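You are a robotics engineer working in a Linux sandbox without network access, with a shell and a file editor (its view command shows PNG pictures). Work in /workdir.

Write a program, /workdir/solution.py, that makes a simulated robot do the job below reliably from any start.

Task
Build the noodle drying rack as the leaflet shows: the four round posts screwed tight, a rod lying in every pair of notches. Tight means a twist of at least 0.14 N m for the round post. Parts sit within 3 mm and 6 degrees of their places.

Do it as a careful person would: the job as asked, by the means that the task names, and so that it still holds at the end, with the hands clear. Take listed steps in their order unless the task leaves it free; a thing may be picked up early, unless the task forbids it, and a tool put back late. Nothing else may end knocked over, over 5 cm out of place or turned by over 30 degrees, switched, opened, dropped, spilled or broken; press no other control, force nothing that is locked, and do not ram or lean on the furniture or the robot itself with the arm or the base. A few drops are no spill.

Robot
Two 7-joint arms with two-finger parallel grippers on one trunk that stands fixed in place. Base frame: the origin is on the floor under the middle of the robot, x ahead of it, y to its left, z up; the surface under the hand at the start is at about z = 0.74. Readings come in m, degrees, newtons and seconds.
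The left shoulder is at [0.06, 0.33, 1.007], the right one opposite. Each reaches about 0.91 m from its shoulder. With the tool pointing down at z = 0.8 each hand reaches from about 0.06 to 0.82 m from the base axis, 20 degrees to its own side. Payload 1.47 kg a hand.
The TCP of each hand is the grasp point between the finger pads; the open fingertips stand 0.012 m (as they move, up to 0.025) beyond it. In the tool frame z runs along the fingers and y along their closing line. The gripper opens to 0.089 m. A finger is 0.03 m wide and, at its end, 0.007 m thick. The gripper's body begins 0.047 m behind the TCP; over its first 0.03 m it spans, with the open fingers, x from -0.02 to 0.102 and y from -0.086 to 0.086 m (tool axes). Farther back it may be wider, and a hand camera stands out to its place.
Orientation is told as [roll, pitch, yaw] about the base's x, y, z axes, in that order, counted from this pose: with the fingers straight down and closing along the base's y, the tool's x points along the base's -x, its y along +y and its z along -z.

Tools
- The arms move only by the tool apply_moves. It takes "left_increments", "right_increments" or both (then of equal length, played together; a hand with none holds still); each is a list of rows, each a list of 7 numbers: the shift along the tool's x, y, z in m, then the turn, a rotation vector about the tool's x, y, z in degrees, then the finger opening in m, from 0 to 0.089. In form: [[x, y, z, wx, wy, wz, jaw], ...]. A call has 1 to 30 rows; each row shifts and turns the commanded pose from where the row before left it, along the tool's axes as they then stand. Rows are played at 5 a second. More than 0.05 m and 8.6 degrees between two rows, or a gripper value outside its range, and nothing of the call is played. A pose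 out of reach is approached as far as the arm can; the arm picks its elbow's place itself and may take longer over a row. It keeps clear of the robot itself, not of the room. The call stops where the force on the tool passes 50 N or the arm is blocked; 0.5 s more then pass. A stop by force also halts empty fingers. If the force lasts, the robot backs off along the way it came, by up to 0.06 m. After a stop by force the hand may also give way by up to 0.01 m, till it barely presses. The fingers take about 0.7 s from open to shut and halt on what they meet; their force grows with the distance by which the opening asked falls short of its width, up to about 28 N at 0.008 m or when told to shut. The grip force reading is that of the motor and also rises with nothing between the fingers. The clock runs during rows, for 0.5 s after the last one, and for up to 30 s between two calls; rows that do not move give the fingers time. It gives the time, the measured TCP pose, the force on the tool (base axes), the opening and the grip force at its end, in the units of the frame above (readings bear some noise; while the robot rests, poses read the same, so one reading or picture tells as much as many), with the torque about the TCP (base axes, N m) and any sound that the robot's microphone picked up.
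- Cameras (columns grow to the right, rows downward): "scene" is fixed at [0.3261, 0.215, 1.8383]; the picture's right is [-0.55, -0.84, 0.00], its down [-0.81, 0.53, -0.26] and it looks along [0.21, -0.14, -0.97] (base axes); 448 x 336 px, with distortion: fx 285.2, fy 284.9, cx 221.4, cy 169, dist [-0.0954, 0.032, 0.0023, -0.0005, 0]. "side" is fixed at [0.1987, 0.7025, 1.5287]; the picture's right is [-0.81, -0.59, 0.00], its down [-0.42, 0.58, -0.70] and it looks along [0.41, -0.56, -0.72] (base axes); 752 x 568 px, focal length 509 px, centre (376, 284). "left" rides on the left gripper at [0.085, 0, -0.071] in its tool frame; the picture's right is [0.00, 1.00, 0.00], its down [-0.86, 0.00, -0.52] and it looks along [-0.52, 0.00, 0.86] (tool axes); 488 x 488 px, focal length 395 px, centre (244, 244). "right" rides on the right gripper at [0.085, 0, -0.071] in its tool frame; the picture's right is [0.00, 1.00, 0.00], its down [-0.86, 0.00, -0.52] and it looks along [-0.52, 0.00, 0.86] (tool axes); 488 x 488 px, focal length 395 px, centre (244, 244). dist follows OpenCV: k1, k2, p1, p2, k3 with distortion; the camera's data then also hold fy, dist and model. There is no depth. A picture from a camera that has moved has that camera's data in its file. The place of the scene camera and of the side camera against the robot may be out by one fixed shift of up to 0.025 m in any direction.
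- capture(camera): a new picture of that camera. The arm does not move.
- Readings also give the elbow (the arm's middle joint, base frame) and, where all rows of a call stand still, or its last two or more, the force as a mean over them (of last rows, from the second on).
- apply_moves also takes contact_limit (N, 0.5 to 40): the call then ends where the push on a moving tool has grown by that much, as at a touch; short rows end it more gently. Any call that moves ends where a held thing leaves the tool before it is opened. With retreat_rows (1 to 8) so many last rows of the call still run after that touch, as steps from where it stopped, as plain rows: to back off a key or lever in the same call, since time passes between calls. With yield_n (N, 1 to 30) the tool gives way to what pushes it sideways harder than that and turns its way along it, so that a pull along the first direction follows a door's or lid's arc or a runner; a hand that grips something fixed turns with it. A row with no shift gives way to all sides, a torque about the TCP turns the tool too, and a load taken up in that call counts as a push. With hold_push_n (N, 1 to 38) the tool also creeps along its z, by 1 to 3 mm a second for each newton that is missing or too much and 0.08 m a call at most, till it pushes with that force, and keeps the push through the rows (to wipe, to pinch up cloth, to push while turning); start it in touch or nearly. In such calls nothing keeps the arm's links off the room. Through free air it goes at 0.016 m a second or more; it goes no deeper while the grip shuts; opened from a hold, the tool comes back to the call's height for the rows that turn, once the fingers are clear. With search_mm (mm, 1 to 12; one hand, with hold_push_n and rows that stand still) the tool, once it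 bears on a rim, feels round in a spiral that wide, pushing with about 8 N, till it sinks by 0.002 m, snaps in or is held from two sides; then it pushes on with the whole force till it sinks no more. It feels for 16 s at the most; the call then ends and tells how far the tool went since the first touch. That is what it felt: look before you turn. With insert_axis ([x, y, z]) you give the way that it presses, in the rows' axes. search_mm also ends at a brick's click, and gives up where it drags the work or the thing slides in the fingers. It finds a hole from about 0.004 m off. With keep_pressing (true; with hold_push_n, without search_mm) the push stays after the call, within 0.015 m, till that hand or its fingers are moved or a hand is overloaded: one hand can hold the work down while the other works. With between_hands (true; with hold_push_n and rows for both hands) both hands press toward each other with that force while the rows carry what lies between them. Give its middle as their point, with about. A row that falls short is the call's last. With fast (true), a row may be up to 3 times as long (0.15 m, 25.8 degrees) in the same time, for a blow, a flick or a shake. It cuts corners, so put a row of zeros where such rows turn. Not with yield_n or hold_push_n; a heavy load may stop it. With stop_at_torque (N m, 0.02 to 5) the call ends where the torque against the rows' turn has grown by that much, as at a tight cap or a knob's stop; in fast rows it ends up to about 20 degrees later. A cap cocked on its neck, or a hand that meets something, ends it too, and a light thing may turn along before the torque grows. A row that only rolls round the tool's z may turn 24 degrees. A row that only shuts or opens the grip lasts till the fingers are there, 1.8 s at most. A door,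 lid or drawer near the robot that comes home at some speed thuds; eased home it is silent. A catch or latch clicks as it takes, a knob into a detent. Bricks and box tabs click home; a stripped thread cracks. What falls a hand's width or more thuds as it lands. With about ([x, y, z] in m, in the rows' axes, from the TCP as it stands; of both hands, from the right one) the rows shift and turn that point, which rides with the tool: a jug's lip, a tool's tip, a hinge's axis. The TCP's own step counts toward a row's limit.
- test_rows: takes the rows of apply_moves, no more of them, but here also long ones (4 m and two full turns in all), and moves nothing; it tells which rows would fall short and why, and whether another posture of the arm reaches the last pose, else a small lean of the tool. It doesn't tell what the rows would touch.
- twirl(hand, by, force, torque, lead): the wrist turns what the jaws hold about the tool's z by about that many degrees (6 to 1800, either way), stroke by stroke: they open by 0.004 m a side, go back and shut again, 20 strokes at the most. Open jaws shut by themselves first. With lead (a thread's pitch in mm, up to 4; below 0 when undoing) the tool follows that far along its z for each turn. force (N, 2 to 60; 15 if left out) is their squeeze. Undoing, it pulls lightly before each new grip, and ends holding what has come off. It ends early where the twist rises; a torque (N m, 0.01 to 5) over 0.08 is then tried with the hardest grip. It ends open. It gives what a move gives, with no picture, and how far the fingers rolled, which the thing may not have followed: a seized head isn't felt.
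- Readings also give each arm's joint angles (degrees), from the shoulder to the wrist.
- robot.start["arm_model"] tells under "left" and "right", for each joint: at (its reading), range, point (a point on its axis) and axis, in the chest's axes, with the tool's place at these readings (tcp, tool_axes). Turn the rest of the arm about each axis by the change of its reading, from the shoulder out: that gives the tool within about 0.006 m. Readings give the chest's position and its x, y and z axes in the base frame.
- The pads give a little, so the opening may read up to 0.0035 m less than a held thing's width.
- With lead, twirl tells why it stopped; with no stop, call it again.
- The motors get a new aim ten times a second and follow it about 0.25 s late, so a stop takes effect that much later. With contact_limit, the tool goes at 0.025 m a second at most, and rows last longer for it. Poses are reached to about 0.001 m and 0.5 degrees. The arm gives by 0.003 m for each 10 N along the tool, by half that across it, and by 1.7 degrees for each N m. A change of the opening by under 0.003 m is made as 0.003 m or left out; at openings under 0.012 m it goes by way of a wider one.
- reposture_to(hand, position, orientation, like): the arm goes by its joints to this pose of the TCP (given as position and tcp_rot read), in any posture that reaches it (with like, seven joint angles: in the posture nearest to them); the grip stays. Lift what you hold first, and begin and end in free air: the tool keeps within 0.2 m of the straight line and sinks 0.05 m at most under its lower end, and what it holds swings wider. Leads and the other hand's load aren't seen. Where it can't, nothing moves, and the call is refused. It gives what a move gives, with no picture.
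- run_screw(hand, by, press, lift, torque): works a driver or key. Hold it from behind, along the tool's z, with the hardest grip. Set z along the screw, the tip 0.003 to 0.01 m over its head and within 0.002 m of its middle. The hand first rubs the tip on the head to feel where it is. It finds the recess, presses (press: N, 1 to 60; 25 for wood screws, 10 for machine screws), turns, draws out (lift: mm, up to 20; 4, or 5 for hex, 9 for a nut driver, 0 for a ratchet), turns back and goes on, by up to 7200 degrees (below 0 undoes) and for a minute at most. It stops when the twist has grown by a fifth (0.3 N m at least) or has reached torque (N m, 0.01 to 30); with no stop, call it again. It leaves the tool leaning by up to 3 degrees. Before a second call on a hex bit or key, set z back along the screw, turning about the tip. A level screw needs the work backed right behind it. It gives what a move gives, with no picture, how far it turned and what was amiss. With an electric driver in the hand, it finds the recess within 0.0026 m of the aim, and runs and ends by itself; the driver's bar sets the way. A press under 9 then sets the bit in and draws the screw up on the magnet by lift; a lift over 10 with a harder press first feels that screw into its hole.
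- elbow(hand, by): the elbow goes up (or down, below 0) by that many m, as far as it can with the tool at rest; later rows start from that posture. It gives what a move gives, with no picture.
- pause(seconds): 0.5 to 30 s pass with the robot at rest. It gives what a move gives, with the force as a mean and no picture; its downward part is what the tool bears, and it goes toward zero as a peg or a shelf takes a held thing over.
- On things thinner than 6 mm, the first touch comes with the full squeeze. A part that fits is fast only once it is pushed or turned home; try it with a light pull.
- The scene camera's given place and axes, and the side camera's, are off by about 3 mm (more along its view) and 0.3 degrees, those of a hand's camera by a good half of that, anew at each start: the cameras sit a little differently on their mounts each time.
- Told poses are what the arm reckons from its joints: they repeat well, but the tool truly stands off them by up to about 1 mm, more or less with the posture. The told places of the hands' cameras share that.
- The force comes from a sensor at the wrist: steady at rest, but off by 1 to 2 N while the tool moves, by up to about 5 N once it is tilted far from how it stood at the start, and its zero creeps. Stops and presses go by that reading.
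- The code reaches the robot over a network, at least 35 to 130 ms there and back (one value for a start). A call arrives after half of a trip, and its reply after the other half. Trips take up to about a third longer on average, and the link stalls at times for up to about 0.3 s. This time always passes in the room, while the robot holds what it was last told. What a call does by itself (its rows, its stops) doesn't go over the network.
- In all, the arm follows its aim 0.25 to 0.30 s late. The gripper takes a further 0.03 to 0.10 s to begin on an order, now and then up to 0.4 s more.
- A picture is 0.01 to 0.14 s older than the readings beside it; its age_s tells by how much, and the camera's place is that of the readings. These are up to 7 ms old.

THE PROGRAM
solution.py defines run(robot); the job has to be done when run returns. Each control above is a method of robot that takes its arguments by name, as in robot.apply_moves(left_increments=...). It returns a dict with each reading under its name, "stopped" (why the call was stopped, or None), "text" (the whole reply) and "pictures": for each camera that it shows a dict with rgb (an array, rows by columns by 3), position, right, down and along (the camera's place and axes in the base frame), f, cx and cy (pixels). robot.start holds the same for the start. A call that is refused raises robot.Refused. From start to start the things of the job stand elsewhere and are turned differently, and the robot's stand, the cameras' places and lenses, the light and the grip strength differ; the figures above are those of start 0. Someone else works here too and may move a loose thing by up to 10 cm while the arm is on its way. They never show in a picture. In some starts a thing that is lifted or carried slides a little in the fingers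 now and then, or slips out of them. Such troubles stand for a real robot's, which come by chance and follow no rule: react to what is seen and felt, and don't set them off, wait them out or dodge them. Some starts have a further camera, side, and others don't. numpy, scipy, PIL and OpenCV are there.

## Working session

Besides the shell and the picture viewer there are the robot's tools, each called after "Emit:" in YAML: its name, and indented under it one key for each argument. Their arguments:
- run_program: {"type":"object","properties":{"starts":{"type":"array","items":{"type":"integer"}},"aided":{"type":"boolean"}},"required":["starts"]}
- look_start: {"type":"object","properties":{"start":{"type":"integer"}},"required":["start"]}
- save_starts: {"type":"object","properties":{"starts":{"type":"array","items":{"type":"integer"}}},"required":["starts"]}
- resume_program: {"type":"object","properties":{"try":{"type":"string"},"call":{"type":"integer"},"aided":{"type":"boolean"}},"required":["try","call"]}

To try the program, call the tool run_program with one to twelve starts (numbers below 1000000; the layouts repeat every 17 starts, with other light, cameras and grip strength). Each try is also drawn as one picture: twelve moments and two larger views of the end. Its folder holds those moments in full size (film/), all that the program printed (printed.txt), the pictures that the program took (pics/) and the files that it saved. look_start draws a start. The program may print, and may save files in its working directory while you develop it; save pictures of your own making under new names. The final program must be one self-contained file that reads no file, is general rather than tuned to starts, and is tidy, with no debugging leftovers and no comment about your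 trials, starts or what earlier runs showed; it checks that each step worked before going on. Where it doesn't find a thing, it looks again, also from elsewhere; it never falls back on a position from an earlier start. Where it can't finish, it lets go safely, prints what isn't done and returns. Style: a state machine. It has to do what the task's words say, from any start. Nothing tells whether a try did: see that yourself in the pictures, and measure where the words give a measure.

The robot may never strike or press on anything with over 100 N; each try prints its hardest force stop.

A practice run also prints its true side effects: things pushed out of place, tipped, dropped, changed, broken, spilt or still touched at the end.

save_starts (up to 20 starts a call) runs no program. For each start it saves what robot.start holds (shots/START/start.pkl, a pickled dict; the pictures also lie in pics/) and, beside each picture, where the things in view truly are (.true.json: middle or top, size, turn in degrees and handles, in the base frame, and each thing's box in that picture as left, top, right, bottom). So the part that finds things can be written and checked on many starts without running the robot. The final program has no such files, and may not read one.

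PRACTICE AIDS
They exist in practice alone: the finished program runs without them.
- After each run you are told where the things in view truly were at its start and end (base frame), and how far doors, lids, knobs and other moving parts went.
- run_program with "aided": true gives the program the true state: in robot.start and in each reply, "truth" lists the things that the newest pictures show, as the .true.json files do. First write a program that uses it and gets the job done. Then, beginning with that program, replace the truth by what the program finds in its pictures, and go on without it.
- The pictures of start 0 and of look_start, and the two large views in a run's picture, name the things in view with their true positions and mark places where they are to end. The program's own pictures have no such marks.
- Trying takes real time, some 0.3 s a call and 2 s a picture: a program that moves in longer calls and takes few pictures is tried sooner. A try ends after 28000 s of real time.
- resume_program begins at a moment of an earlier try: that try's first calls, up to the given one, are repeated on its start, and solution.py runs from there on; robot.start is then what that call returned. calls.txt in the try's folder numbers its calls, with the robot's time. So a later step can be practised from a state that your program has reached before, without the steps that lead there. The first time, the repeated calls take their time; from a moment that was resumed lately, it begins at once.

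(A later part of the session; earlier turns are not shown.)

```bash
cd /workdir; cat src/f_plan.py
```

```text
# ---------------------------------------------------------------- planning

PAD = 0.011             # how far the fingertips reach past the line along which they hold a part
SHORT_PAD = 0.0065      # the same for a rod that is to be laid on the table
SHALLOW_PAD = -0.0035   # and for a part that is only tipped or swept
NARROW = 0.0065         # the least by which the fingers open wider than a part
ROOMY, TIGHT = 0.003, 0.0005        # the clearance that is wanted round the hand, and the least that will do
LIFT = 0.035            # the straight way up that frees a part from what holds it
TIPPING = 55.0
STROKE_STEP = 8
TILTS = (0, 8, -8, 15, -15, 22, -22, 30, -30, 38, -38, 46, -46)

# How a part is held: its width, the opening to approach with, places along it to hold it by (best first), further ones
# for laying it aside, the steps in which the fingers can go round it, and the turns that leave it looking the same.
Handling = namedtuple("Handling", "width opening holds spare_holds roll_step symmetries")
Plan = namedtuple("Plan", "arm part grip opening goal cost")


def symmetries(roll_step, flips):
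    return np.array([pose(rotation=turn(X, flip) @ turn(Z, roll)) for flip in flips for roll in range(0, 360, roll_step)])


def on_axis(*heights, x=0.0):
    return [(x, 0.0, z) for z in heights]


POST_HOLDS = on_axis(POST - 0.016, POST - 0.028, POST - 0.042)
HANDLING = {
    SQUARE_POST: Handling(0.022, 0.037, POST_HOLDS, on_axis(0.035, 0.016), 90, symmetries(90, [0])),
    ROUND_POST: Handling(0.022, 0.037, POST_HOLDS, on_axis(0.035, 0.016), 15, symmetries(15, [0])),
    RAIL: Handling(0.022, 0.035, on_axis(0, 0.034, -0.034, x=0.0125), on_axis(0.06, -0.06, 0.085, -0.085, x=0.0125),
                   90, symmetries(360, [0, 180])),
    ROD: Handling(0.012, 0.021, on_axis(0, 0.025, -0.025, 0.05, -0.05, 0.075, -0.075), on_axis(0.1, -0.1, 0.125, -0.125),
                  15, symmetries(15, [0, 180]))}


def grasps(scene, part, pad=PAD, anywhere=False):
    """Tool poses that hold the part with the fingertips clear of the ground, and a cost for each."""
    handling = HANDLING[part.shape]
    first_roll = heading(part.pose[2, :2]) + 90.0 if handling.roll_step < 90 else 0.0
    tools, costs = [], []
    for roll in range(0, 360, handling.roll_step):
        closing = part.pose[:3, :3] @ toward(first_roll + roll)
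        if abs(closing[2]) > (0.3 if handling.roll_step < 90 else 0.72):
            continue
        for tilt, (rank, hold) in itertools.product(TILTS, enumerate(handling.holds + anywhere * handling.spare_holds)):
            along = turn(closing, tilt) @ unit(closing * closing[2] - Z)
            tool = pose(carried(part.pose, hold) - (finger_tip(0.0) - pad) * along,
                        np.column_stack([np.cross(closing, along), closing, along]))
            back = max(0.002 - scene.headroom(tool, handling.opening), 0.0) / max(-along[2], 0.1)
            slant = abs(along @ part.pose[:3, 2])
            if (pad - back) * np.sqrt(max(1 - slant ** 2, 0.0)) + 0.015 * slant > min(pad - 0.001, 0.004) and back < 0.015:
                tools.append(shifted(tool, -back * along))
                costs.append(0.3 * rank + 30.0 * back)
    return np.reshape(tools, (-1, 4, 4)), np.array(costs)


def strain(arm, tools):
    return np.maximum(arm.effort(tools), arm.effort(shifted(tools, LIFT * Z)))


def poised(tool, height=LIFT):
    """The pose at this height over `tool` from which the fingers slide onto a part, even if they close on a slant."""
    return shifted(tool, height * Z - LIFT * tool[2, 1] * tool[:3, 1])


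def access(scene, arm, tool, opening, obstacles):
    """The clearance of a hand on its way to `tool` and straight up from there."""
    way = [shifted(tool, height * Z) for height in (0.0, 0.02, 0.05)] + [poised(tool)] * int(abs(tool[2, 1]) > 0.1)
    return min(scene.clearance(arm, step, opening, obstacles) for step in way)


def room_to_pick(scene, arm, part, tool, obstacles):
    """The room round the hand and the opening that gives it; between close neighbours the fingers open less."""
    handling, ways = HANDLING[part.shape], []
    for opening in (handling.opening, handling.width + NARROW):
        ways.append((min(access(scene, arm, tool, opening, obstacles), (opening - handling.width) / 2,
                         hand_gap(hand_boxes(opening)[10:], tool, part.balls())), opening))
        if not -0.005 < ways[0][0] < ROOMY:
            break
    return max(ways)


def can_grip(scene, arms, part, room, pad=PAD):
    tools, obstacles = grasps(scene, part, pad, anywhere=True)[0], scene.obstacles(part)
    return any(room_to_pick(scene, arm, part, tool, obstacles)[0] > room
               for arm in arms for tool in tools[np.isfinite(strain(arm, tools))])


def released(tool, shape):
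    """The pose that lets go of a part without the lower finger sinking."""
    handling = HANDLING[shape]
    return shifted(tool, abs(tool[2, 1]) * (handling.opening - handling.width) / 2 * Z)


def plans(scene, arms, parts, goals, **manner):
    """Ways to bring one of `parts` to one of the poses `goals`, roomy and easy ones first."""
    tables, totals = [], []
    for part in parts:
        tools, costs = grasps(scene, part, **manner)
        apart = max(outside_base(scene.base.pose, part.balls()[:, :3]).min(), 0.0)      # the rack soon shuts in near parts
        for order, arm in enumerate(arms):
            cost = costs + strain(arm, tools) + scene.misgiving(tools) + 0.3 * order + 1.5 * apart + 25.0 * min(apart, 0.12)
            picks = tools[np.isfinite(cost)]
            places = goals @ (inverse(part.pose) @ picks)[:, None]
            total = cost[np.isfinite(cost), None] + strain(arm, places) + scene.misgiving(places)
            tables += [(arm, part, picks, places, *index) for index in np.argwhere(np.isfinite(total))]
            totals += total[np.isfinite(total)].tolist()
    obstacles = {part: scene.obstacles(part) for part in parts}

    @functools.lru_cache(maxsize=None)
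    def room_at(arm, part, tool):
        return room_to_pick(scene, arm, part, np.frombuffer(tool).reshape(4, 4), obstacles[part])

    order, tight = np.argsort(totals), []
    for index in order:
        arm, part, picks, places, pick, place = tables[index]
        room, opening = room_at(arm, part, picks[pick].tobytes())
        if room > TIGHT:
            letting_go = released(places[pick, place], part.shape)
            room = min(room, access(scene, arm, letting_go, HANDLING[part.shape].opening, obstacles[part]))
            plan = Plan(arm, part, inverse(picks[pick]) @ part.pose, opening, goals[place], totals[index])
            if room > ROOMY and opening == HANDLING[part.shape].opening:
                yield plan
            elif room > TIGHT:
                tight.append(plan)
            if tight and totals[index] > tight[0].cost + 2.0:
                yield tight.pop(0)
    yield from tight


def resting_places(scene, part, rotation, near, aloof=False):
    """Poses of the part, with these axes or turned about the vertical, on bare level ground; nearest first.

    If `aloof`, places that are far from other parts and neither near the base nor behind it come first.
    """
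    space, places = scene.open_space(part), []
    spots = Survey.grid[::12, ::12].reshape(-1, 2)
    remote = np.maximum(np.min([length(spots - shoulder[:2]) for shoulder in SHOULDERS.values()], 0) - 0.68, 0.0)
    for angle in range(0, 360, 30):
        axes = turn(Z, angle) @ rotation
        footprint = np.pad(spots, ((0, 0), (0, 1)))[:, None] + part.shape.balls[:, :3] @ axes.T
        room = space[Ground.cells(footprint)].min(1)
        costs = length(spots - near[:2]) + (3.0 + 9.0 * aloof) * remote - 8.0 * np.minimum(room, 0.075 if aloof else 0.05)
        for reach in (0.0, 0.15) if aloof else ():
            costs -= 6.0 * np.minimum(outside_base(scene.base.pose, footprint - reach * X).min(1), 0.09)
        for spot, cost in zip(spots[room > 0.022], costs[room > 0.022]):
            height = scene.height(np.append(spot, 0.0)) - np.min(part.shape.edges[:, 0] @ axes[2])
            places.append((cost, pose([*spot, height], axes)))
    return [place for _, place in sorted(places, key=lambda entry: entry[0])]


def detours(scene, arms, part, goals=None):
    """Ways to put a part on a bare spot from where it can go to one of `goals`, or else out of the way.

    A rail that lies on its side is tipped up.
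    """
    variants = HANDLING[part.shape].symmetries[::max(1, 90 // HANDLING[part.shape].roll_step // 2)]
    if part.shape is RAIL and rail_roll(part.pose) > 60.0:
        roll = 90.0 * round(rail_roll(part.pose) / 90.0) - TIPPING
        places = resting_places(scene, part, LYING @ turn(Z, roll), part.middle, aloof=goals is None)[:400:2]
        if places:
            yield from plans(scene, arms, [part], (np.array(places)[:, None] @ variants).reshape(-1, 4, 4), pad=SHALLOW_PAD)
        return
    pad = SHORT_PAD if part.shape is ROD else PAD
    if not can_grip(scene, arms, part, TIGHT, pad):
        return
    if goals is None:
        places = resting_places(scene, part, np.eye(3) if part.pose[2, 2] > 0.9 else LYING, part.middle, aloof=True)
    else:
        places = resting_places(scene, part, LYING, (part.middle + scene.base.middle) / 2)
    for place in places[:420:7]:
        start, part.pose = part.pose, place
        useful = goals is None or next(plans(scene, arms, [part], goals), None)
        part.pose = start
        if useful:
            yield from itertools.islice(plans(scene, arms, [part], place @ variants, pad=pad, anywhere=True), 2)


def blockers(scene, arms, parts):
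    """The movable parts that keep the hand from `parts`, each with the one it shuts in; those at the freest grasp first."""
    ranked = []
    for part, arm in itertools.product(parts, arms):
        neighbours = [other for other in scene.loose + scene.free_rods() if other is not part and overlap(part, other) > -0.16]
        fixed, opening = scene.obstacles(part, *neighbours), HANDLING[part.shape].opening
        tools, costs = grasps(scene, part, anywhere=True)
        costs = costs + strain(arm, tools)
        feasible = np.argsort(costs)[:np.isfinite(costs).sum()]
        for index in feasible[::1 + len(feasible) // 100]:
            if access(scene, arm, tools[index], opening, fixed) > ROOMY:
                group = [other for other in neighbours if access(scene, arm, tools[index], opening, other.balls()) < ROOMY]
                ranked += [(len(group) + 0.3 * costs[index], other, part) for other in group]
    return list(dict.fromkeys(entry[1:] for entry in sorted(ranked, key=lambda entry: entry[0])))


def nudges(scene, arms, parts):
    """Ways to sweep parts that lie too close to a ledge away from it, between the open fingers."""
    for part in parts:
        for distance in () if len(grasps(scene, part)[0]) else (0.012, -0.012, 0.018, -0.018):
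            moved = Part(part.shape, shifted(part.pose, distance * unit(np.cross(Z, part.pose[:3, 2]))))
            if scene.part_clearance(moved, scene.obstacles(part)) > -0.003 and len(grasps(scene, moved)[0]):
                yield from plans(scene, arms, [part], moved.pose[None], pad=SHALLOW_PAD)


def shoving_tools(scene, part, way):
    """Tool poses with the closed fingertips behind the lying part, low enough to push it the whole `way`."""
    ahead, aside = unit(way), unit(np.cross(Z, way))
    points = carried(part.pose, part.shape.edges[:, 0])
    behind = part.middle + (np.min((points - part.middle) @ ahead) - 0.008) * ahead
    for spin, sideways, forward, offset in itertools.product(range(0, 360, 90), (0, 12, -12, 24, -24, 34, -34),
                                                             (0, 15, 30), (0.0, 0.004, -0.004, 0.008, -0.008)):
        rotation = hand_rotation(heading(ahead) + spin, sideways * aside + forward * ahead)
        tips = behind + offset * aside - np.abs(ahead @ rotation[:, :2]) @ (0.015, 0.007) * ahead
        tool = pose(tips - finger_tip(0.0) * rotation[:, 2], rotation)
        rise = 0.002 - min(scene.headroom(shifted(tool, share * way), 0.0) for share in np.linspace(0.0, 1.0, 5))
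        if rise < 0.004:
            yield shifted(tool, rise * Z), 100.0 * (abs(offset) + rise)


def shoves(scene, arms, parts):
    """Ways to push parts that lie where they cannot be gripped along their length, to where they can."""
    for part in parts:
        if abs(part.pose[2, 2]) > 0.2 or can_grip(scene, arms, part, ROOMY):
            continue
        obstacles, axis, open_ways = scene.obstacles(part), unit(part.pose[:3, 2] * (1, 1, 0)), {-1, 1}
        for distance, sign in itertools.product(np.arange(0.03, 0.3, 0.02), (-1, 1)):
            way = sign * distance * axis
            moved = Part(part.shape, shifted(part.pose, way))
            if moved.middle[0] < scene.ground.edge + 0.05 or scene.part_clearance(moved, obstacles) < -0.005:
                open_ways.discard(sign)
            if sign not in open_ways or not can_grip(scene, arms, moved, ROOMY):
                continue
            open_ways.discard(sign)
            options = [(cost + strain(arm, np.array([tool, shifted(tool, way)])).max() + scene.misgiving(tool), arm, tool)
                       for tool, cost in shoving_tools(scene, part, way) for arm in arms]
            for cost, arm, tool in sorted(options, key=lambda option: option[0]):
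                if np.isfinite(cost) and all(access(scene, arm, shifted(tool, share * way), 0.0, obstacles) > ROOMY
                                             for share in np.linspace(0.0, 1.0, 9)):
                    yield Plan(arm, part, inverse(tool) @ part.pose, 0.0, moved.pose, cost)


def come_to_rest(shape, where):
    """Where a part ends up that is let go at this pose: a rail that leans on an edge falls over."""
    if shape is not RAIL:
        return where
    corners = carried(where, RAIL.edges[:, 0])
    fall = rail_roll(where) - 90.0 * np.floor((rail_roll(where) + 10.0) / 90.0)
    return turned(where, corners[corners[:, 2].argmin()], unit(np.cross(where[:3, 0], Z)), fall)


def sag_room(scene, arm, tools, obstacles):
    """The gap that the held part keeps at these tool poses even if it slides and tips."""
    return min(scene.part_clearance(Part(arm.load.shape, tool @ arm.load.pose), obstacles, sagging=True) for tool in tools)


def route(scene, arm, goal, step):
    """Poses from here to `goal`, by the lowest way over the things in between."""
    start, obstacles = arm.aim, scene.obstacles()
    opening = round(arm.read("width"), 3)
    wanted = min(0.015, *(scene.clearance(arm, end, opening, obstacles, arm.load) - 0.002 for end in (start, goal)))
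    heights = np.arange(max(start[2, 3], goal[2, 3]), max(start[2, 3], goal[2, 3], 1.19) + 0.01, 0.025)
    best, least_lack = None, np.inf
    for height in heights if arm.load else (0.0, *heights):
        corners = [shifted(end, (height - end[2, 3]) * Z) for end in (start, goal) if height > end[2, 3] + 0.002]
        poses = arm.path([corner for corner in corners for _ in range(2)] + [goal], step, 7.5)
        poses = [arm.within_reach(tool) for tool in poses[:-1]] + [goal]
        lack = max(wanted - min(scene.clearance(arm, tool, opening, obstacles, arm.load) for tool in poses), 0.0)
        if arm.load:
            level = [tool for tool in poses if tool[2, 3] > height - 0.003]
            lack += 0.1 * max(0.003 - sag_room(scene, arm, level, obstacles), 0.0)
        if lack < least_lack - 0.0005 or lack == 0.0:
            best, least_lack = poses, lack
        if lack == 0.0:
            break
    return best


def lookout(scene, arm, slot, place, other_side):
    """The lowest safe tool pose beside the way down to `place` from which the camera sees past the held part.

    The part is not held nearer to the table's edge than it has to be.
    """
    ahead, aside = unit(place[:3, :2].T * (1, 1, 0))
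    spots = [shifted(place, distance * ahead + side * aside)
             for distance in {ROD: [0.06], RAIL: [0.03]}.get(slot.shape, [0.0, 0.03]) for side in (-0.04, 0.04)]
    risks = np.array([arm.stretch(spot) / 10 + max(scene.ground.edge + 0.13 - spot[0, 3], 0.0) for spot in spots])
    options = itertools.product(slot.entry + np.arange(0.035, 0.22, 0.01), zip(-risks if other_side else risks, spots))
    obstacles, opening = scene.obstacles(), round(arm.read("width"), 3)
    best, best_room = None, -np.inf
    for height, (_, spot) in sorted(options, key=lambda option: option[0] + option[1][0]):
        tools = [arm.within_reach(shifted(tool, height * Z)) for tool in (spot, place)]
        room = min(sag_room(scene, arm, tools, obstacles), *(scene.clearance(arm, tool, opening, obstacles) for tool in tools))
        if room > best_room:
            best, best_room = tools[0], room
        if room > 0.004:
            break
    return best


def strokes(scene, arm, post):
    """The tool poses of the longest easy stroke that screws the standing round post down."""
    hold, obstacles = carried(post.pose, POST_HOLDS[0]), scene.obstacles(post)
    opening, outward = HANDLING[ROUND_POST].opening, arm.bearing(hold)
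    best, best_merit = [], -np.inf
    for lean in TILTS[:1] + TILTS[1::2]:
        rotation = hand_rotation(180.0 + outward, lean * toward(outward))
        middle = pose(hold - (finger_tip(0.0) - PAD) * rotation[:, 2], rotation)

        def usable(tool):
            return np.isfinite(arm.effort(shifted(tool, 0.015 * Z))) and scene.clearance(arm, tool, opening, obstacles) > ROOMY

        halves = [list(itertools.takewhile(usable, (turned(middle, hold, Z, way * angle) for angle in range(first, 101, STROKE_STEP))))
                  for way, first in ((1, 0), (-1, STROKE_STEP))]
        stroke = halves[0][::-1] + halves[1] if halves[0] else []
        if len(stroke) > 3 and len(stroke) - 0.45 * lean > best_merit:
            best, best_merit = stroke, len(stroke) - 0.45 * lean
    return best


PUSH_OPENING = 0.07
Push = namedtuple("Push", "arm tools base")


def awkwardness(scene, arms, bases):
    """For each pose of the base, how hard its top places are for the arms that have the parts at hand."""
    total = np.zeros(len(bases))
    for slot in scene.slots[10:]:
        tools, costs = grasps(scene, Part(slot.shape, scene.base.pose @ slot.place))
        tools = bases[:, None] @ (inverse(scene.base.pose) @ tools[costs < 0.2])
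        total += np.minimum(strain(scene.supplier(arms, slot.shape), tools).min(1), 25.0)
    return total


def base_room(scene, base):
    """The margin that the base at this pose keeps from the table's edge, the trays and loose parts."""
    rim = carried(base, BASE.edges[:, 0])
    parts = np.vstack([part.balls() for part in scene.loose] + [[0, 0, 0, 0]])
    return min(rim[:, 0].min() - scene.ground.edge + 0.015, scene.ground.room[Ground.cells(rim)].min() - 0.012,
               np.min(outside_base(base, parts[:, :3]) - parts[:, 3]) - 0.025)


def pushes(scene, arms):
    """Ways to slide the base, with two fingertips on one side, to where the rack is easier to build."""
    base, slides = scene.base.pose, []
    room = min(base_room(scene, base) - 0.001, 0.0)
    for side, slant, distance, spin in itertools.product(range(4), (-18, -9, 0, 9, 18), np.arange(0.02, 0.13, 0.01),
                                                         (-14, -7, 0, 7, 14)):
        depth, width = np.roll(BASE_HALF, side)
        inward, along = base[:3, :3] @ toward(90 * side), base[:3, :3] @ toward(90 * side + 90)
        # where on that side a push gives this motion, for a plate that rubs evenly all over
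        offset = -(0.1 ** 2 * np.radians(spin) / distance + depth * toward(slant)[1]) / toward(slant)[0]
        steps = [turned(shifted(base, share * distance * turn(Z, slant + share * spin / 2) @ inward),
                        base[:3, 3] + share * distance * turn(Z, slant + share * spin / 2) @ inward, Z, share * spin)
                 for share in np.linspace(0.0, 1.0, 5)]
        if abs(offset) < width - 0.055 and all(base_room(scene, step) > room for step in steps[:0:-1]):
            slides.append((base[:3, 3] - depth * inward + offset * along, inward, steps, 10 * distance + 0.03 * abs(spin)))
    costs = awkwardness(scene, arms, np.array([slide[2][-1] for slide in slides] + [base]))
    costs[:-1] += [slide[3] + 5.0 for slide in slides]
    obstacles = scene.obstacles()
    for index in itertools.takewhile(lambda index: index < len(slides), np.argsort(costs)):
        contact, inward, steps, _ = slides[index]
        for lean, arm, flip in itertools.product((0, 10, 18, 25, 32, 38), arms, (0, 180)):
            rotation = hand_rotation(heading(inward) + flip, -lean * inward)
            low = max(scene.height(contact - 0.03 * inward), TABLE) + 0.006
            corner = contact - (BASE_TOP - low) * (np.tan(np.radians(lean)) * inward + Z)
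            tool = pose(corner - finger_tip(PUSH_OPENING) * rotation[:, 2] - 0.015 * (turn(np.cross(Z, inward), lean) @ inward),
                        rotation)
            tools = [shifted(tool, -0.014 * inward)] + [step @ inverse(base) @ tool for step in steps]
            if np.isfinite(strain(arm, np.array(tools))).all() and access(scene, arm, tools[0], PUSH_OPENING, obstacles) > 0.004 \
                    and all(hand_gap(hand_boxes(PUSH_OPENING), tool, obstacles) > 0.004 for tool in tools):
                yield Push(arm, tools, steps[-1])
                break
```

```bash
cd /workdir; sed -n 1,300p src/g_states.py
```

```text
# ---------------------------------------------------------------- the state machine

class State(enum.Enum):
    START = "raise the hands out of the way"
    SURVEY = "look over the table and find the parts"
    SHIFT_BASE = "slide the base to where its far places can be reached"
    CHOOSE = "take the next place in the leaflet's order and plan for it"
    APPROACH = "go over the part and look at it"
    NUDGE = "sweep the part away from a ledge"
    SHOVE = "push the part out of a narrow place"
    GRASP = "take the part"
    CARRY = "bring it over its place and look at both"
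    SEAT = "lower it into its place by feel"
    PUT_DOWN = "lay it on a bare spot instead"
    ADJUST = "shift a seated part to the middle of its place"
    CHECK = "look whether it sits"
    TIGHTEN = "screw a round post down"
    INSPECT = "measure the rack after a step of the leaflet"
    RECOVER = "get clear after a move was stopped"
    FINISH = "take the hands away and report"
    DONE = "return"


SURVEY_POINTS = ((0.50, 0.46), (0.71, 0.46), (0.71, 0.26), (0.50, 0.26), (0.50, 0.06), (0.71, 0.06))
HOVER = 0.07
SLIGHTLY_WOUND, BADLY_WOUND = 22.0, 65.0
SEATING_FORCE = 8.0     # newtons
FULL_TWIST, GOOD_TWIST, LEAST_TWIST = 0.2, 0.17, 0.14       # newton metres
TURNING_GRIP, MOST_TURNS, MOST_STROKES = 0.016, 7, 80
MAX_ATTEMPTS, MAX_SURVEYS, MAX_HALTS = 10, 16, 20


class Builder:
    """Each state is the method of its name, which does its work, checks it and returns the next state."""

    def __init__(self, robot):
        self.robot = robot
        self.arms = [Arm(robot, "right"), Arm(robot, "left")]       # the one at work comes first
        self.scene = Scene()
        self.slot, self.plan, self.purpose = None, None, None       # the purpose is the state that the plan leads to
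        self.goal, self.sighting = None, None       # the held part's pose in its slot, and a close look's correction
        self.inspected = 1          # the last step of the leaflet that was seen to be right
        self.surveys, self.fruitless, self.halts, self.shifts = 0, 0, 0, 0

    def run(self):
        state = State.START
        while state is not State.DONE:
            try:
                state = getattr(self, state.name.lower())()
            except Exception as trouble:        # whatever went wrong, the hand has to get clear
                print(f"stopped while trying to {state.value}: {trouble}")
                self.halts += 1
                if state is State.FINISH:
                    state = self.report()
                else:
                    state = State.RECOVER if self.halts < MAX_HALTS + 5 else State.FINISH

    # ------------------------------------------------------------ moves and looks that several states use

    @property
    def arm(self):
        return self.arms[0]

    def travel(self, goal):
        arm = self.arm
        if self.scene.ground:
            arm.follow(route(self.scene, arm, goal, 0.02 if arm.load else 0.035))
        else:
            arm.move(goal, step=0.035)

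    def head_for(self, goal):
        """Travels as near as the arm gets to `goal`, or to a roomy place above it, and relaxes the arm there."""
        arm, scene = self.arm, self.scene
        arm.jaw = arm.jaw if arm.load else JAW_OPEN
        while scene.ground and goal[2, 3] < 1.2 and scene.clearance(arm, goal, JAW_OPEN, scene.obstacles(), arm.load) < 0.045:
            goal = arm.within_reach(shifted(goal, 0.02 * Z))
        with contextlib.suppress(OutOfReach):
            self.travel(goal)
            if SLIGHTLY_WOUND < arm.winding < BADLY_WOUND:
                arm.unwind()

    def park(self):
        """Takes the hand aside and high up, where even a badly wound arm has room to relax."""
        arm = self.arm
        rotation = hand_rotation(180.0 + 20.0 * arm.side, (15.0, 0.0))
        for _ in range(2):
            self.head_for(pose(np.array([0.42, 0.5 * arm.side, 1.2]) - rotation @ CAMERA, rotation))
            if arm.winding < BADLY_WOUND or arm.pose[2, 3] < 1.1:
                break
            arm.unwind()

    def use(self, arm):
        if arm is not self.arm or arm.winding > BADLY_WOUND:
            self.park()
        if arm is not self.arm:
            self.arms.reverse()

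    def snapshot_from(self, camera):
        self.head_for(self.arm.overhead(np.asarray(camera)))
        return self.arm.snapshot()

    def rack_views(self, offsets=((-1, -1), (-1, 1), (1, 1), (1, -1))):
        top = max(part.balls()[:, 2].max() for part in self.scene.rack())
        middle = self.scene.base.middle * (1, 1, 0) + max(top + 0.32, 1.15) * Z - 0.03 * X
        return [self.arm.view(self.snapshot_from(middle + 0.064 * np.array([x, y, 0]))) for x, y in offsets]

    def calibrate(self, snapshots):
        """Finds how the camera sits on the hand, from views of the base with the hand turned three ways."""
        arm, base = self.arm, self.scene.base
        outward = arm.bearing(base.middle)
        spot = arm.shoulder + min(length((base.middle - arm.shoulder)[:2]), 0.64) * toward(outward)
        arm.move(pose([*spot[:2], 1.05], hand_rotation(180.0 + outward)), step=0.035)
        views = []
        for spin in (-120.0, 0.0, 120.0):
            arm.move(pose([*spot[:2], 0.96], hand_rotation(180.0 + outward + spin)), step=0.035)
            views.append(arm.view())
        arm.rise(0.1)
        views += [arm.view(snapshot) for snapshot in snapshots]
        found = fit([base], views, [], base.pose, [0.003, 0.003, 0, 0, 0, 1.0], mount_spread=[0.0015, 0.0015, 0.004, 0.2, 0.2, 0.2])
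        if found.score > FAIR_FIT:
            arm.mount, base.pose = arm.mount @ found.mount, found.motion @ base.pose

    def let_go(self, shape):
        """Opens the fingers and draws them back."""
        arm = self.arm
        arm.jaw, arm.load = HANDLING[shape].opening, None
        tool = released(arm.aim, shape)
        arm.play([tool] * 3)
        arm.move(arm.within_reach(tool @ pose(-0.03 * Z)), step=0.008)
        arm.rise(HOVER - 0.025)

    def lose_sight_of(self, part):
        print(f"a {part.shape.name} is not where it was seen")
        self.scene.forget(part)
        self.scene.mirages.append(part)
        return State.SURVEY

    # ------------------------------------------------------------ the states

    def start(self):
        for _ in range(2):
            self.arms.reverse()
            self.arm.jaw = JAW_OPEN
            self.arm.rise(max(1.08 - self.arm.pose[2, 3], 0.0))
            self.park()
        return State.SURVEY

    def survey(self):
        scene, first = self.scene, self.scene.ground is None
        if self.surveys == MAX_SURVEYS:
            return State.FINISH
        elsewhere = 0.05 * toward(137.0 * self.surveys) * (self.surveys > 0)
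        self.surveys += 1
        snapshots = {}
        for arm in list(self.arms):
            self.use(arm)
            snapshots[arm] = [self.snapshot_from(elsewhere + (x, y * arm.side, 1.19)) for x, y in SURVEY_POINTS]

        def views():
            return [arm.view(snapshot) for arm in self.arms for snapshot in snapshots[arm]]

        if first:
            for arm in self.arms:
                arm.balance = white_balance([picture for picture, _ in snapshots[arm]])
            if not scene.find_base(views()):
                return State.SURVEY
            for arm in list(self.arms):
                self.use(arm)
                self.calibrate(snapshots[arm])
            scene.take_stock(views())
            scene.ground = Ground(views(), scene.base, scene.loose)
            scene.note_holders()
        else:
            if not scene.refit_rack(views(), 0.004, 1.5) and not scene.find_base(views()):
                return State.SURVEY
            close_views = self.rack_views()
            scene.refit_rack(close_views)
            scene.review(close_views)
            scene.take_stock(views() + close_views)
        missing = {shape.name: scene.missing(shape) for shape in STOCK if scene.missing(shape) > 0}
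        self.fruitless = self.fruitless + 1 if missing else 0
        if missing:
            print(f"not found: {missing}")
        return State.SURVEY if 0 < self.fruitless < 3 else State.SHIFT_BASE

    def shift_base(self):
        scene = self.scene
        if self.shifts == 4 or len(scene.rack()) > 1:
            return State.CHOOSE
        for push in itertools.islice(pushes(scene, list(self.arms)), 12):
            self.use(push.arm)
            if self.arm.can_follow([shifted(push.tools[0], LIFT * Z), *push.tools]):
                break
        else:
            return State.CHOOSE
        self.shifts += 1
        arm = self.arm
        arm.jaw = PUSH_OPENING
        self.travel(arm.within_reach(shifted(push.tools[0], HOVER * Z)))
        if scene.refit_rack([arm.view()]):
            arm.move(shifted(push.tools[0], LIFT * Z))
            if not arm.feel_through(push.tools[0]):
                arm.play(arm.path(push.tools[1:], 0.005, 2.0), contact_limit=30)
                scene.move_rack(arm.pose @ inverse(push.tools[1]))
                arm.move(arm.within_reach(arm.pose @ inverse(push.tools[1]) @ push.tools[0]), step=0.005)
            arm.rise(HOVER)
        views = self.rack_views()
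        return State.SHIFT_BASE if scene.find_base(views) and scene.refit_rack(views) else State.SURVEY

    def choose(self):
        scene = self.scene
        unfinished = [slot for slot in scene.slots if not slot.done]
        step = min((slot.step for slot in unfinished), default=scene.slots[-1].step + 1)
        self.inspected = min(self.inspected, step - 1)
        if self.inspected < step - 1:
            return State.INSPECT
        if not unfinished:
            return State.FINISH
        slot = self.slot = max((slot for slot in unfinished if slot.step == step), key=lambda slot: (
            bool(slot.part or scene.occupants(slot)),
            length(scene.target(slot)[:3, 3] - scene.supplier(self.arms, slot.shape).shoulder)))
        if slot.correction is not None:
            slot.corrections += 1
        elif slot.attempts >= MAX_ATTEMPTS:
            return State.FINISH
        else:
            slot.attempts += 1
            if slot.part:
                return State.TIGHTEN
        for self.purpose, options in self.ways_to_fill(slot):
            for self.plan in itertools.islice(options, 25):
                pick, place = np.array([self.plan.part.pose, self.plan.goal]) @ inverse(self.plan.grip)
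                self.use(self.plan.arm)
                if self.arm.can_follow([poised(pick), pick, shifted(place, LIFT * Z), place]):
                    return State.APPROACH
        print(f"{slot}: no way to get a part there")
        if slot.part:
            slot.correction, slot.corrections = None, MAX_CORRECTIONS
            return State.CHOOSE
        slot.attempts += 2
        scene.loose = [part for part in scene.loose if part.shape is not slot.shape]        # they are looked for afresh
        return State.SURVEY

    def ways_to_fill(self, slot):
        """Groups of plans, each with its purpose; what lies in the slot or astray is moved first."""
        scene, arms, occupants = self.scene, list(self.arms), self.scene.occupants(slot)
        if slot.part:
            yield State.ADJUST, plans(scene, arms, [slot.part], shifted(slot.part.pose, slot.correction)[None])
            return
        goals = scene.target(slot) @ HANDLING[slot.shape].symmetries
        stock = [part for part in scene.loose if part.shape is slot.shape]
        strays = [part for part in stock if scene.is_astray(part)]
        if slot.attempts == 1:      # before the rack grows in the way
            yield State.NUDGE, nudges(scene, arms, stock)
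        for parts in [occupants] if occupants else [strays, stock] if 0 < len(strays) < len(stock) else [stock]:
            if len(occupants) <= 1:
                yield State.CARRY, plans(scene, arms, [part for part in parts if part in stock], goals)
            for part in parts:
                yield State.PUT_DOWN, detours(scene, arms, part, None if occupants else goals)
            yield State.NUDGE, nudges(scene, arms, parts)
            for blocker, part in blockers(scene, arms, parts)[:6]:
                if blocker not in scene.loose:
                    scene.shut_in = part
                yield State.PUT_DOWN, detours(scene, arms, blocker)
            yield State.SHOVE, shoves(scene, arms, parts)

    def approach(self):
        arm, scene, part = self.arm, self.scene, self.plan.part
        if part.shape is ROD:       # its ends, and the second rail, are out of sight from close by
            if not scene.refit_rack(self.rack_views([(0, 0)])):
                return State.SURVEY
            where = scene.measure(part, [arm.view(self.snapshot_from(part.middle + 0.33 * Z - 0.02 * X))], 0.003, 0.7)
            if where is None:
                return self.lose_sight_of(part)
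            part.pose = where
        arm.jaw = self.plan.opening
        self.travel(arm.within_reach(poised(part.pose @ inverse(self.plan.grip), HOVER)))
        if not self.follow_with_eye(part, 0.003):
            return self.lose_sight_of(part)
        return self.purpose if self.purpose in (State.NUDGE, State.SHOVE) else State.GRASP

    def follow_with_eye(self, part, shift):
        """Corrects the part's pose by a close look; tells whether it is there, or may be there behind others."""
        view = self.arm.view()
        if len(view.outline([part], self.scene.others(part))[0]) < 30:
            return True
        where = self.scene.measure(part, [view], shift, 2.5)
        if where is not None:
            lengthwise = (where[:3, 3] - part.pose[:3, 3]) @ where[:3, 2] if part.shape is ROD else 0.0
            part.pose = shifted(where, -lengthwise * where[:3, 2])
        return where is not None

    def straddle(self):
        """Lowers the fingers to their planned place at the part."""
        arm, pick = self.arm, self.plan.part.pose @ inverse(self.plan.grip)
        if arm.feel_through(arm.within_reach(poised(pick, HOVER - 0.015)), poised(pick), pick):
            if arm.pose[2, 3] - pick[2, 3] > 0.004:
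                raise Halted("the fingers met something on the way down")
```

```bash
cd /workdir; sed -n 300,600p src/g_states.py; cat src/d_arm.py
```

```text
                raise Halted("the fingers met something on the way down")
            arm.rise(0.0015)

    def nudge(self):
        arm, part = self.arm, self.plan.part
        across = unit(np.cross(Z, part.pose[:3, 2]))
        way = across * ((self.plan.goal - part.pose)[:3, 3] @ across)
        play = unit(way) * (self.plan.opening - HANDLING[part.shape].width) / 2
        self.straddle()
        if arm.feel_through(shifted(arm.aim, -0.008 * Z), force=TOUCH - 1.0, step=0.0007):
            arm.rise(0.001)
        start = arm.pose
        arm.feel_through(shifted(arm.aim, way + play), step=0.002)
        arm.move(shifted(arm.aim, -play), step=0.002)
        part.pose = shifted(part.pose, (arm.pose - start)[:3, 3] * (1, 1, 0))
        arm.rise(HOVER)
        return State.CHOOSE if self.follow_with_eye(part, 0.004) else self.lose_sight_of(part)

    def shove(self):
        arm, plan = self.arm, self.plan
        self.straddle()
        arm.feel_through(plan.goal @ inverse(plan.grip), force=SEATING_FORCE)
        arm.rise(HOVER)
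        self.scene.forget(plan.part)
        return State.SURVEY

    def grasp(self):
        arm, part, grip = self.arm, self.plan.part, self.plan.grip
        self.straddle()
        if not self.follow_with_eye(part, 0.0015):
            arm.rise(HOVER)
            return self.lose_sight_of(part)
        aside = (part.pose @ inverse(grip) - arm.pose)[:3, 3] @ arm.pose[:3, 1]
        if abs(aside) > 0.001:
            arm.move(arm.aim @ pose(aside * Y))
        arm.set_jaw(0.0)
        if not self.grips(part):
            self.scene.mirages.append(part)
            arm.set_jaw(self.plan.opening)
            raise Halted("the fingers did not close on the part")
        if self.purpose is not State.ADJUST:
            self.scene.forget(part)
            arm.load = Part(part.shape, inverse(arm.pose) @ part.pose)
            arm.rise(LIFT)
            self.confirm_hold()
        return self.purpose

    def grips(self, part):
        return abs(self.arm.read("width") - HANDLING[part.shape].width) < 0.0045

    def confirm_hold(self):
        if not self.grips(self.arm.load):
            raise Halted("the fingers lost their hold")

    def adjust(self):
        arm, slot = self.arm, self.slot
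        start, lifted = arm.pose, shifted(arm.aim, 0.0015 * (slot.shape is ROD) * Z)
        arm.feel_through(lifted, shifted(lifted, slot.correction), force=TOUCH + 2.0, step=0.002)
        slot.part.pose, slot.correction = shifted(slot.part.pose, (arm.pose - start)[:3, 3] * (1, 1, 0)), None
        self.let_go(slot.shape)
        return State.CHECK

    def carry(self):
        arm, scene, slot = self.arm, self.scene, self.slot
        goals = scene.target(slot) @ HANDLING[slot.shape].symmetries
        self.goal = goals[nearest(goals, self.plan.goal)]
        self.use(arm)
        self.travel(lookout(scene, arm, slot, self.goal @ inverse(arm.load.pose), slot.attempts % 2 == 0))
        view = arm.view()
        self.sighting = scene.sight_rack([view], self.goal[:3, 3], spin=0.5, within=0.12 if slot.shape in STANDING else 0.2)
        if self.sighting is None:
            print("the rack is not where it was")
            views = self.rack_views()
            return self.try_again() if scene.find_base(views) and scene.refit_rack(views) else self.set_aside()
        if slot.shape is ROD:       # a rod that has tipped in the fingers is levelled by the rails
            lengthwise = (self.sighting @ self.goal - self.goal)[:3, 3] @ self.goal[:3, 2]
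            self.sighting = shifted(self.sighting, -lengthwise * self.goal[:3, 2])
        elif self.load_has_slid(view) and not self.can_set_down(self.goal):
            return self.set_aside()
        return State.SEAT

    def load_has_slid(self, view):
        """Measures how the part sits in the fingers; tells whether it has slid or tipped there."""
        arm = self.arm
        view.in_hand = view.in_hand[:1]
        held, grip = Part(arm.load.shape, arm.pose @ arm.load.pose), arm.pose @ pose((finger_tip(0.0) - PAD) * Z)
        best = firm = fit([held], [view], [], grip, [0.001, 0.0007, 0.001, 0.5, 1.0, 0.5])
        for tip, play, margin in ((0, 1.0, 0.03), (0, 4.0, 0.08), *((tip, 4.0, 0.1) for tip in (9, -9, 18, -18, 27, -27))):
            guess = shifted(turned(np.eye(4), grip[:3, 3], grip[:3, 1], tip), -0.004 * Z)
            found = fit([Part(held.shape, guess @ held.pose)], [view], [], grip, [0.004, 0.0007, 0.004, 0.5, play, 0.5])
            sunk = (found.motion @ guess @ grip - grip)[2, 3] < 0.0005
            if sunk and found.score > max(best.score + 0.01, firm.score + margin):
                best = found._replace(motion=found.motion @ guess)
            if play > 1.0 and best.score > 0.6:
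                break
        if best.score > FAIR_FIT:
            arm.load.pose = inverse(arm.pose) @ best.motion @ held.pose
        return best is not firm

    def can_set_down(self, goal):
        """Whether the hand can bring its load to the pose `goal` and open there."""
        arm, scene, shape = self.arm, self.scene, self.arm.load.shape
        tool = goal @ inverse(arm.load.pose)
        return (np.isfinite(strain(arm, tool))
                and access(scene, arm, released(tool, shape), HANDLING[shape].opening, scene.obstacles()) > TIGHT)

    def seat(self):
        arm, slot = self.arm, self.slot
        rest = THREAD if slot.shape is ROUND_POST else 0.0
        goal = shifted(self.sighting @ self.goal, rest * Z)
        place, depth = goal @ inverse(arm.load.pose), slot.entry - rest
        allowed = depth + 0.013 if slot.shape is ROD else min(depth / 2, 0.006)     # a rod may hang low in the fingers

        def gap():
            return (arm.pose @ arm.load.pose - goal)[2, 3]

        top = max((arm.aim - place)[2, 3], depth + 0.02)
        way = [arm.within_reach(shifted(place, height * Z)) for height in (top, *np.linspace(top, depth + 0.006, 4))]
        if not arm.feel_through(*way, force=SEATING_FORCE, step=0.005):
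            arm.feel_through(shifted(place, -0.006 * Z), force=SEATING_FORCE, step=0.002)
        if self.grips(slot) and allowed < gap() < depth + 0.004:
            arm.play([arm.aim] * 5, hold_push_n=SEATING_FORCE, search_mm=4, insert_axis=(-arm.pose[2, :3]).tolist())
        self.confirm_hold()
        if gap() > allowed:
            print(f"{slot}: it does not go in")
            arm.rise(LIFT)
            return self.try_again()
        slot.fill(Part(slot.shape, shifted(self.goal, rest * Z)))
        self.let_go(slot.shape)
        return State.CHECK

    def try_again(self):
        self.slot.attempts += 1
        if self.purpose is State.PUT_DOWN or self.slot.attempts % 4 == 0 or self.halts >= MAX_HALTS:
            return self.set_aside()
        return State.CARRY

    def set_aside(self):
        """Plans to put the held part on a bare spot, a new one after each halt, or else back where it was."""
        arm = self.arm
        held, goal = Part(arm.load.shape, arm.pose @ arm.load.pose), self.plan.part.pose
        places = filter(self.can_set_down, resting_places(self.scene, held, self.plan.goal[:3, :3], held.middle))
        for place in itertools.islice(places, 3 * self.halts, 3 * self.halts + 60, 4):
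            tool = place @ inverse(arm.load.pose)
            if arm.can_follow([shifted(tool, LIFT * Z), tool]):
                goal = place
                break
        self.plan, self.purpose = self.plan._replace(goal=goal), State.PUT_DOWN
        return State.PUT_DOWN

    def put_down(self):
        arm = self.arm
        tool = self.plan.goal @ inverse(arm.load.pose)
        self.travel(arm.within_reach(shifted(tool, LIFT * Z)))
        if not arm.feel_through(shifted(tool, 0.006 * Z)):
            arm.feel_through(shifted(tool, -0.003 * Z), force=TOUCH - 1.0, step=0.001)
        part = Part(arm.load.shape, come_to_rest(arm.load.shape, arm.pose @ arm.load.pose))
        self.scene.loose.append(part)
        self.let_go(part.shape)
        views = [arm.view(self.snapshot_from(part.middle * (1, 1, 0) + (-0.03, aside, 1.19))) for aside in (-0.08, 0.08)]
        return State.CHOOSE if self.scene.locate(part, views, 0.004, 1.5) else self.lose_sight_of(part)

    def check(self):
        slot = self.slot
        where = self.scene.measure(slot.part, [self.arm.view()], 0.002, 1.0)
        if where is None or self.scene.misplacement(slot, Part(slot.shape, where)) > TOLERANCE[slot.shape] + 0.002:
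            return State.INSPECT
        return State.CHOOSE

    def tighten(self):
        scene, slot = self.scene, self.slot
        ways = {arm: strokes(scene, arm, slot.part) for arm in self.arms}
        self.use(max(ways, key=lambda arm: len(ways[arm]) * (1 + (arm is self.arm))))
        arm, stroke, opening = self.arm, ways[self.arm], HANDLING[ROUND_POST].opening
        if not stroke:
            return State.SURVEY
        arm.jaw = opening
        self.travel(arm.within_reach(shifted(stroke[len(stroke) // 2], HOVER * Z)))
        where = scene.measure(slot.part, [arm.view()], 0.002, 0.0)
        if where is None:
            return State.SURVEY
        axis = Part(ROUND_POST, where).middle
        aside = (axis - slot.part.middle) * (1, 1, 0)
        stroke = [shifted(tool, aside - (THREAD / 2 + PITCH * STROKE_STEP * k / 360) * Z) for k, tool in enumerate(stroke)]
        if arm.feel_through(*[arm.within_reach(shifted(stroke[len(stroke) // 2], height * Z)) for height in (0.05, 0.03, 0.0)]):
            raise Halted("the fingers met something on the way down")
        turns, wanted = 0.0, GOOD_TWIST
        for _ in range(MOST_STROKES):
            arm.follow(stroke[nearest(stroke, arm.pose)::-1])
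            arm.set_jaw(TURNING_GRIP)
            stopped = arm.play(stroke[1:], stop_at_torque=0.14)
            gripping = arm.twist(axis)
            arm.set_jaw(opening)
            turns += STROKE_STEP * nearest(stroke, arm.pose) / 360
            if gripping - arm.twist(axis) > 0.06 or turns > THREAD / PITCH + (-0.4 if stopped else 0.8):
                slot.tight = self.final_twist(stroke, axis) > wanted
                wanted = max(wanted - 0.01, LEAST_TWIST)
            if slot.tight or turns > MOST_TURNS:
                break
        if slot.tight:
            slot.part.pose = shifted(slot.part.pose, (scene.target(slot) - slot.part.pose)[2, 3] * Z)
        else:
            print(f"{slot}: it does not get tight")
            slot.attempts += 2
        self.let_go(ROUND_POST)
        return State.CHECK if slot.tight else State.INSPECT

    def final_twist(self, stroke, axis):
        """Turns the post on in small steps, with the hardest grip; returns the largest twist that it took."""
        arm = self.arm
        reached = nearest(stroke, arm.pose)
        first = max(min(reached, len(stroke) - 7), 0)

        def twist_at(angle):
            tool = turned(stroke[first], axis, Z, -angle)
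            arm.play(arm.path([tool], 0.01, 7.5) + [tool] * 3)
            return arm.twist(axis)

        arm.follow(stroke[first:reached + 1][::-1])
        unloaded, twists = twist_at(0), {}
        arm.set_jaw(0.0)
        for angle in range(3, min(48, STROKE_STEP * (len(stroke) - first - 1)) + 1, 3):
            twists[angle] = twist_at(angle)
            if twists[angle] - unloaded > FULL_TWIST:
                break
        arm.set_jaw(HANDLING[ROUND_POST].opening)
        peak = max(twists, key=twists.get)
        return twists[peak] - twist_at(peak)        # the sensor's zero changes with the posture

    def inspect(self):
        scene, count = self.scene, len(self.scene.others())
        views = self.rack_views()
        if not scene.refit_rack(views):
            return State.SURVEY
        scene.review(views)
        self.inspected = min((slot.step - 1 for slot in scene.slots if not slot.done), default=scene.slots[-1].step)
        return State.CHOOSE if len(scene.others()) == count else State.SURVEY

    def recover(self):
        arm = self.arm
        arm.play([arm.aim] * 2)
        if arm.load and arm.read("width") < HANDLING[arm.load.shape].width - 0.0045:
            print(f"a {arm.load.shape.name} slipped out of the fingers")
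            arm.load = None
        else:
            self.scene.snags.append(arm.pose)
        if not arm.load and arm.jaw < 0.02:
            arm.set_jaw(arm.read("width") + 0.015)
        arm.rise(0.03 if arm.load else HOVER)
        if not arm.load:
            return State.SURVEY if self.halts < MAX_HALTS else State.FINISH
        self.use(arm)
        return self.try_again()

    def finish(self):
        arm = self.arm
        if arm.load:        # it is lowered until it rests on something
            with contextlib.suppress(OutOfReach):
                arm.feel_through(shifted(arm.aim, (TABLE - arm.aim[2, 3]) * Z))
            self.let_go(arm.load.shape)
        self.park()
        return self.report()

    def report(self):
        faults = []
        for slot in self.scene.slots:
            if not slot.part:
                faults.append(f"{slot} is missing")
            elif self.scene.misplacement(slot, slot.part) > 0.003:
                faults.append(f"{slot} is out of its place")
            elif slot.shape is ROUND_POST and not slot.tight:
                faults.append(f"{slot} is not tight")
        print("\n".join(f"not done: {fault}" for fault in faults) or "the rack is built")
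        return State.DONE


def run(robot):
    Builder(robot).run()

# ---------------------------------------------------------------- the arms

SHOULDERS = {"left": np.array([0.06, 0.33, 1.007]), "right": np.array([0.06, -0.33, 1.007])}
CAMERA = np.array([0.085, 0.0, -0.071])
JAW_OPEN = 0.089
MAX_ROWS = 30
TOUCH = 4.0             # newtons
MAX_STRETCH = 0.638
MAX_WRIST_TURN = 125.0
WRIST, FOREARM_RADIUS = 0.247, 0.08        # the wrist lies this far behind the tool point


class Halted(Exception):
    """A move that should have gone through free air did not get there."""


class OutOfReach(Halted):
    """The arm's joints did not let it get there."""


class Arm:
    """One arm with its camera: moves along straight lines and keeps its latest readings."""

    def __init__(self, robot, name):
        self.robot, self.name = robot, name
        self.reading = robot.start
        self.jaw = min(self.read("width"), JAW_OPEN)
        self.side = 1 if name == "left" else -1
        self.shoulder = SHOULDERS[name]
        self.mount, self.balance = np.eye(4), np.ones(3)
        self.load = None        # the part in the fingers, with its pose in the tool frame
        self.aim = self.pose    # the commanded pose, from which the rows count

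    def read(self, key):
        return self.reading[f"{self.name}_{key}"]

    @property
    def pose(self):
        attitude = Rotation.from_euler("xyz", self.read("tcp_rot"), degrees=True).as_matrix()
        return pose(self.read("position"), attitude @ FINGERS_DOWN)

    def twist(self, centre):
        """The torque on the tool about the vertical through `centre`, as the sensor reads it."""
        return self.read("ft_torque")[2] + np.cross(self.pose[:3, 3] - centre, self.read("ft_force"))[2]

    def bearing(self, point):
        return heading(np.asarray(point) - self.shoulder)

    @staticmethod
    def wrist(tool):
        return tool[..., :3, 3] - WRIST * tool[..., :3, 2]

    def stretch(self, tool):
        """Distance from the shoulder to the wrist's joint when the tool stands at `tool`."""
        reach = self.wrist(tool) - self.shoulder
        ahead = np.sum(reach * tool[..., :3, 2], -1)
        return np.hypot(ahead, length(reach - ahead[..., None] * tool[..., :3, 2]) - 0.076)

    def wrist_turn(self, tool):
        """Roughly how far the last joint is from the middle of its range."""
        return wrapped(yaw_of(tool) - self.bearing(self.wrist(tool)) - 180.0)

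    def forearm_gap(self, tool, balls):
        """The smallest gap between the forearm, with the elbow on the low side, and any of the balls."""
        wrist = self.wrist(tool)
        back = self.shoulder + 0.6 * (MAX_STRETCH - self.stretch(tool)) * Z - wrist
        share = np.clip((balls[:, :3] - wrist) @ back / (back @ back), 0.0, 1.0)
        return np.min(length(wrist + share[:, None] * back - balls[:, :3]) - balls[:, 3], initial=1.0) - FOREARM_RADIUS

    def relaxed_joints(self):
        """Roughly the joint angles that give the present pose with the elbow straight up."""
        joints = np.array(self.read("joint angles"))
        joints[::2] = self.side * np.array([-self.bearing(self.wrist(self.pose)), 0.0, 0.0, self.wrist_turn(self.pose)])
        return joints

    @property
    def winding(self):
        """How far the shoulder's joints have drifted from the relaxed posture."""
        return np.abs(self.relaxed_joints() - self.read("joint angles"))[:3].max()

    def unwind(self):
        with contextlib.suppress(self.robot.Refused):
            self.reading = self.robot.reposture_to(hand=self.name, position=self.read("position"),
                                                   orientation=self.read("tcp_rot"), like=self.relaxed_joints().tolist())
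            self.aim = self.pose

    def effort(self, tool):
        """How awkward a tool pose is; infinite where the arm cannot take it."""
        stretch, wrist, lean = self.stretch(tool), np.abs(self.wrist_turn(tool)), length(lean_of(tool))
        cost = (np.maximum(stretch - 0.59, 0.0) / 0.03) ** 2 + (wrist / 90.0) ** 2 + (lean / 22.0) ** 2 + lean / 40.0
        return np.where((stretch < MAX_STRETCH) & (wrist < MAX_WRIST_TURN) & (lean < 62.0), cost, np.inf)

    def within_reach(self, tool):
        """The pose, drawn toward the shoulder as far as it takes to reach it."""
        for _ in range(60):
            if self.stretch(tool) < MAX_STRETCH:
                break
            tool = shifted(tool, -0.004 * toward(self.bearing(tool[:3, 3])))
        return tool

    def overhead(self, camera):
        """The tool pose that puts the camera at this point, looking nearly straight down."""
        outward = self.bearing(camera) / 2
        rotation = hand_rotation(180.0 + outward, 28.0 * toward(outward))
        return self.within_reach(pose(camera - rotation @ CAMERA, rotation))

    def path(self, goals, step, sweep):
        """Poses from here through `goals`; the hand turns the way its last joint allows."""
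        poses, start = [], self.aim
        wound = self.side * self.read("joint angles")[6]
        wound += wrapped(self.wrist_turn(start) - wound)
        for goal in goals:
            yaw, lean, shift = yaw_of(start), lean_of(start), goal[:3, 3] - start[:3, 3]
            spin, swing = wrapped(yaw_of(goal) - yaw), lean_of(goal) - lean
            if abs(spin) > 10.0 or length(shift) > 0.1:
                spin += 360.0 * round((self.wrist_turn(goal) - wound - spin) / 360.0)
            count = int(np.ceil(max(length(shift) / step, (abs(spin) + length(swing)) / sweep, 1.0)))
            poses += [pose(start[:3, 3] + share * shift, hand_rotation(yaw + share * spin, lean + share * swing))
                      for share in np.arange(1, count + 1) / count]
            start, wound = goal, wound + spin + wrapped(self.wrist_turn(goal) - wound - spin)
        return poses

    def rows(self, poses):
        """Increments through `poses`, rounded as the robot rounds them, and the pose that they lead to."""
        rows, aim = [], self.aim
        for goal in poses:
            change = inverse(aim) @ goal
            shift, spin = np.round(change[:3, 3], 4), np.round(rotation_vector(change[:3, :3]), 1)
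            rows.append([*shift.tolist(), *spin.tolist(), round(float(self.jaw), 4)])
            aim = aim @ pose(shift, turn(spin))
        return rows, aim

    def can_follow(self, goals):
        rows, _ = self.rows(self.path(goals, 0.5, 60.0))
        reply = self.robot.test_rows(**{f"{self.name}_increments": rows[:MAX_ROWS]})
        return f"{self.name} hand would fall short" not in reply

    def play(self, poses, **options):
        """Goes through `poses`, a row each; returns why it was stopped, or None."""
        for batch in np.array_split(poses, int(np.ceil(len(poses) / MAX_ROWS))):
            rows, aim = self.rows(batch)
            self.reading = self.robot.apply_moves(**{f"{self.name}_increments": rows}, **options)
            error = inverse(aim) @ self.pose
            on_course = length(error[:3, 3]) < 0.003
            cut_short = self.reading["stopped"] or f"{self.name} hand out of reach" in self.reading["text"]
            if cut_short or "hold_push_n" in options or not (on_course or options):
                trust = 1.0
            else:       # the readings scatter about the commanded pose, so they only slowly correct it
                trust = on_course * min(0.25 + 2.0 * length((aim - self.aim)[:3, 3]), 0.8)
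            self.aim = aim @ pose(trust * error[:3, 3], turn(rotation_vector(error[:3, :3]), trust))
            if self.reading["stopped"]:
                return self.reading["stopped"]
            if cut_short and (self.distance_to(poses[-1]) > 0.004 or length(rotation_vector(error[:3, :3])) > 3.0):
                raise OutOfReach("the arm fell short")
        return None

    def distance_to(self, tool):
        return length((tool - self.pose)[:3, 3])

    def follow(self, poses):
        """Goes through `poses` in free air."""
        stopped = self.play(poses)
        if not stopped and 0.004 < self.distance_to(poses[-1]) < 0.03:
            stopped = self.play(self.path(poses[-1:], 0.015, 5.0))
        if stopped or self.distance_to(poses[-1]) > 0.008:
            raise Halted(stopped or "the arm lags behind")

    def move(self, *goals, step=0.02):
        self.follow(self.path(goals, step, 7.5))

    def rise(self, by):
        with contextlib.suppress(OutOfReach):
            self.follow([self.within_reach(tool) for tool in self.path([shifted(self.aim, by * Z)], 0.012, 7.5)])

    def feel_through(self, *goals, force=TOUCH, step=0.004):
        """Goes slowly through `goals` or up to the first touch; tells whether it was stopped."""
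        return bool(self.play(self.path(goals, step, 2.0), contact_limit=force))

    def set_jaw(self, opening):
        self.jaw = opening
        self.play([self.aim])

    def snapshot(self):
        """A picture, and the things at the hand that stand in its way."""
        in_hand = [fingers(self.pose, self.read("width"))]
        if self.load:
            in_hand.append(Part(self.load.shape, self.pose @ self.load.pose))
        return self.robot.capture(camera=self.name)["pictures"][self.name], in_hand

    def view(self, snapshot=None):
        return View(*(snapshot or self.snapshot()), self.name, self.mount, self.balance)
```

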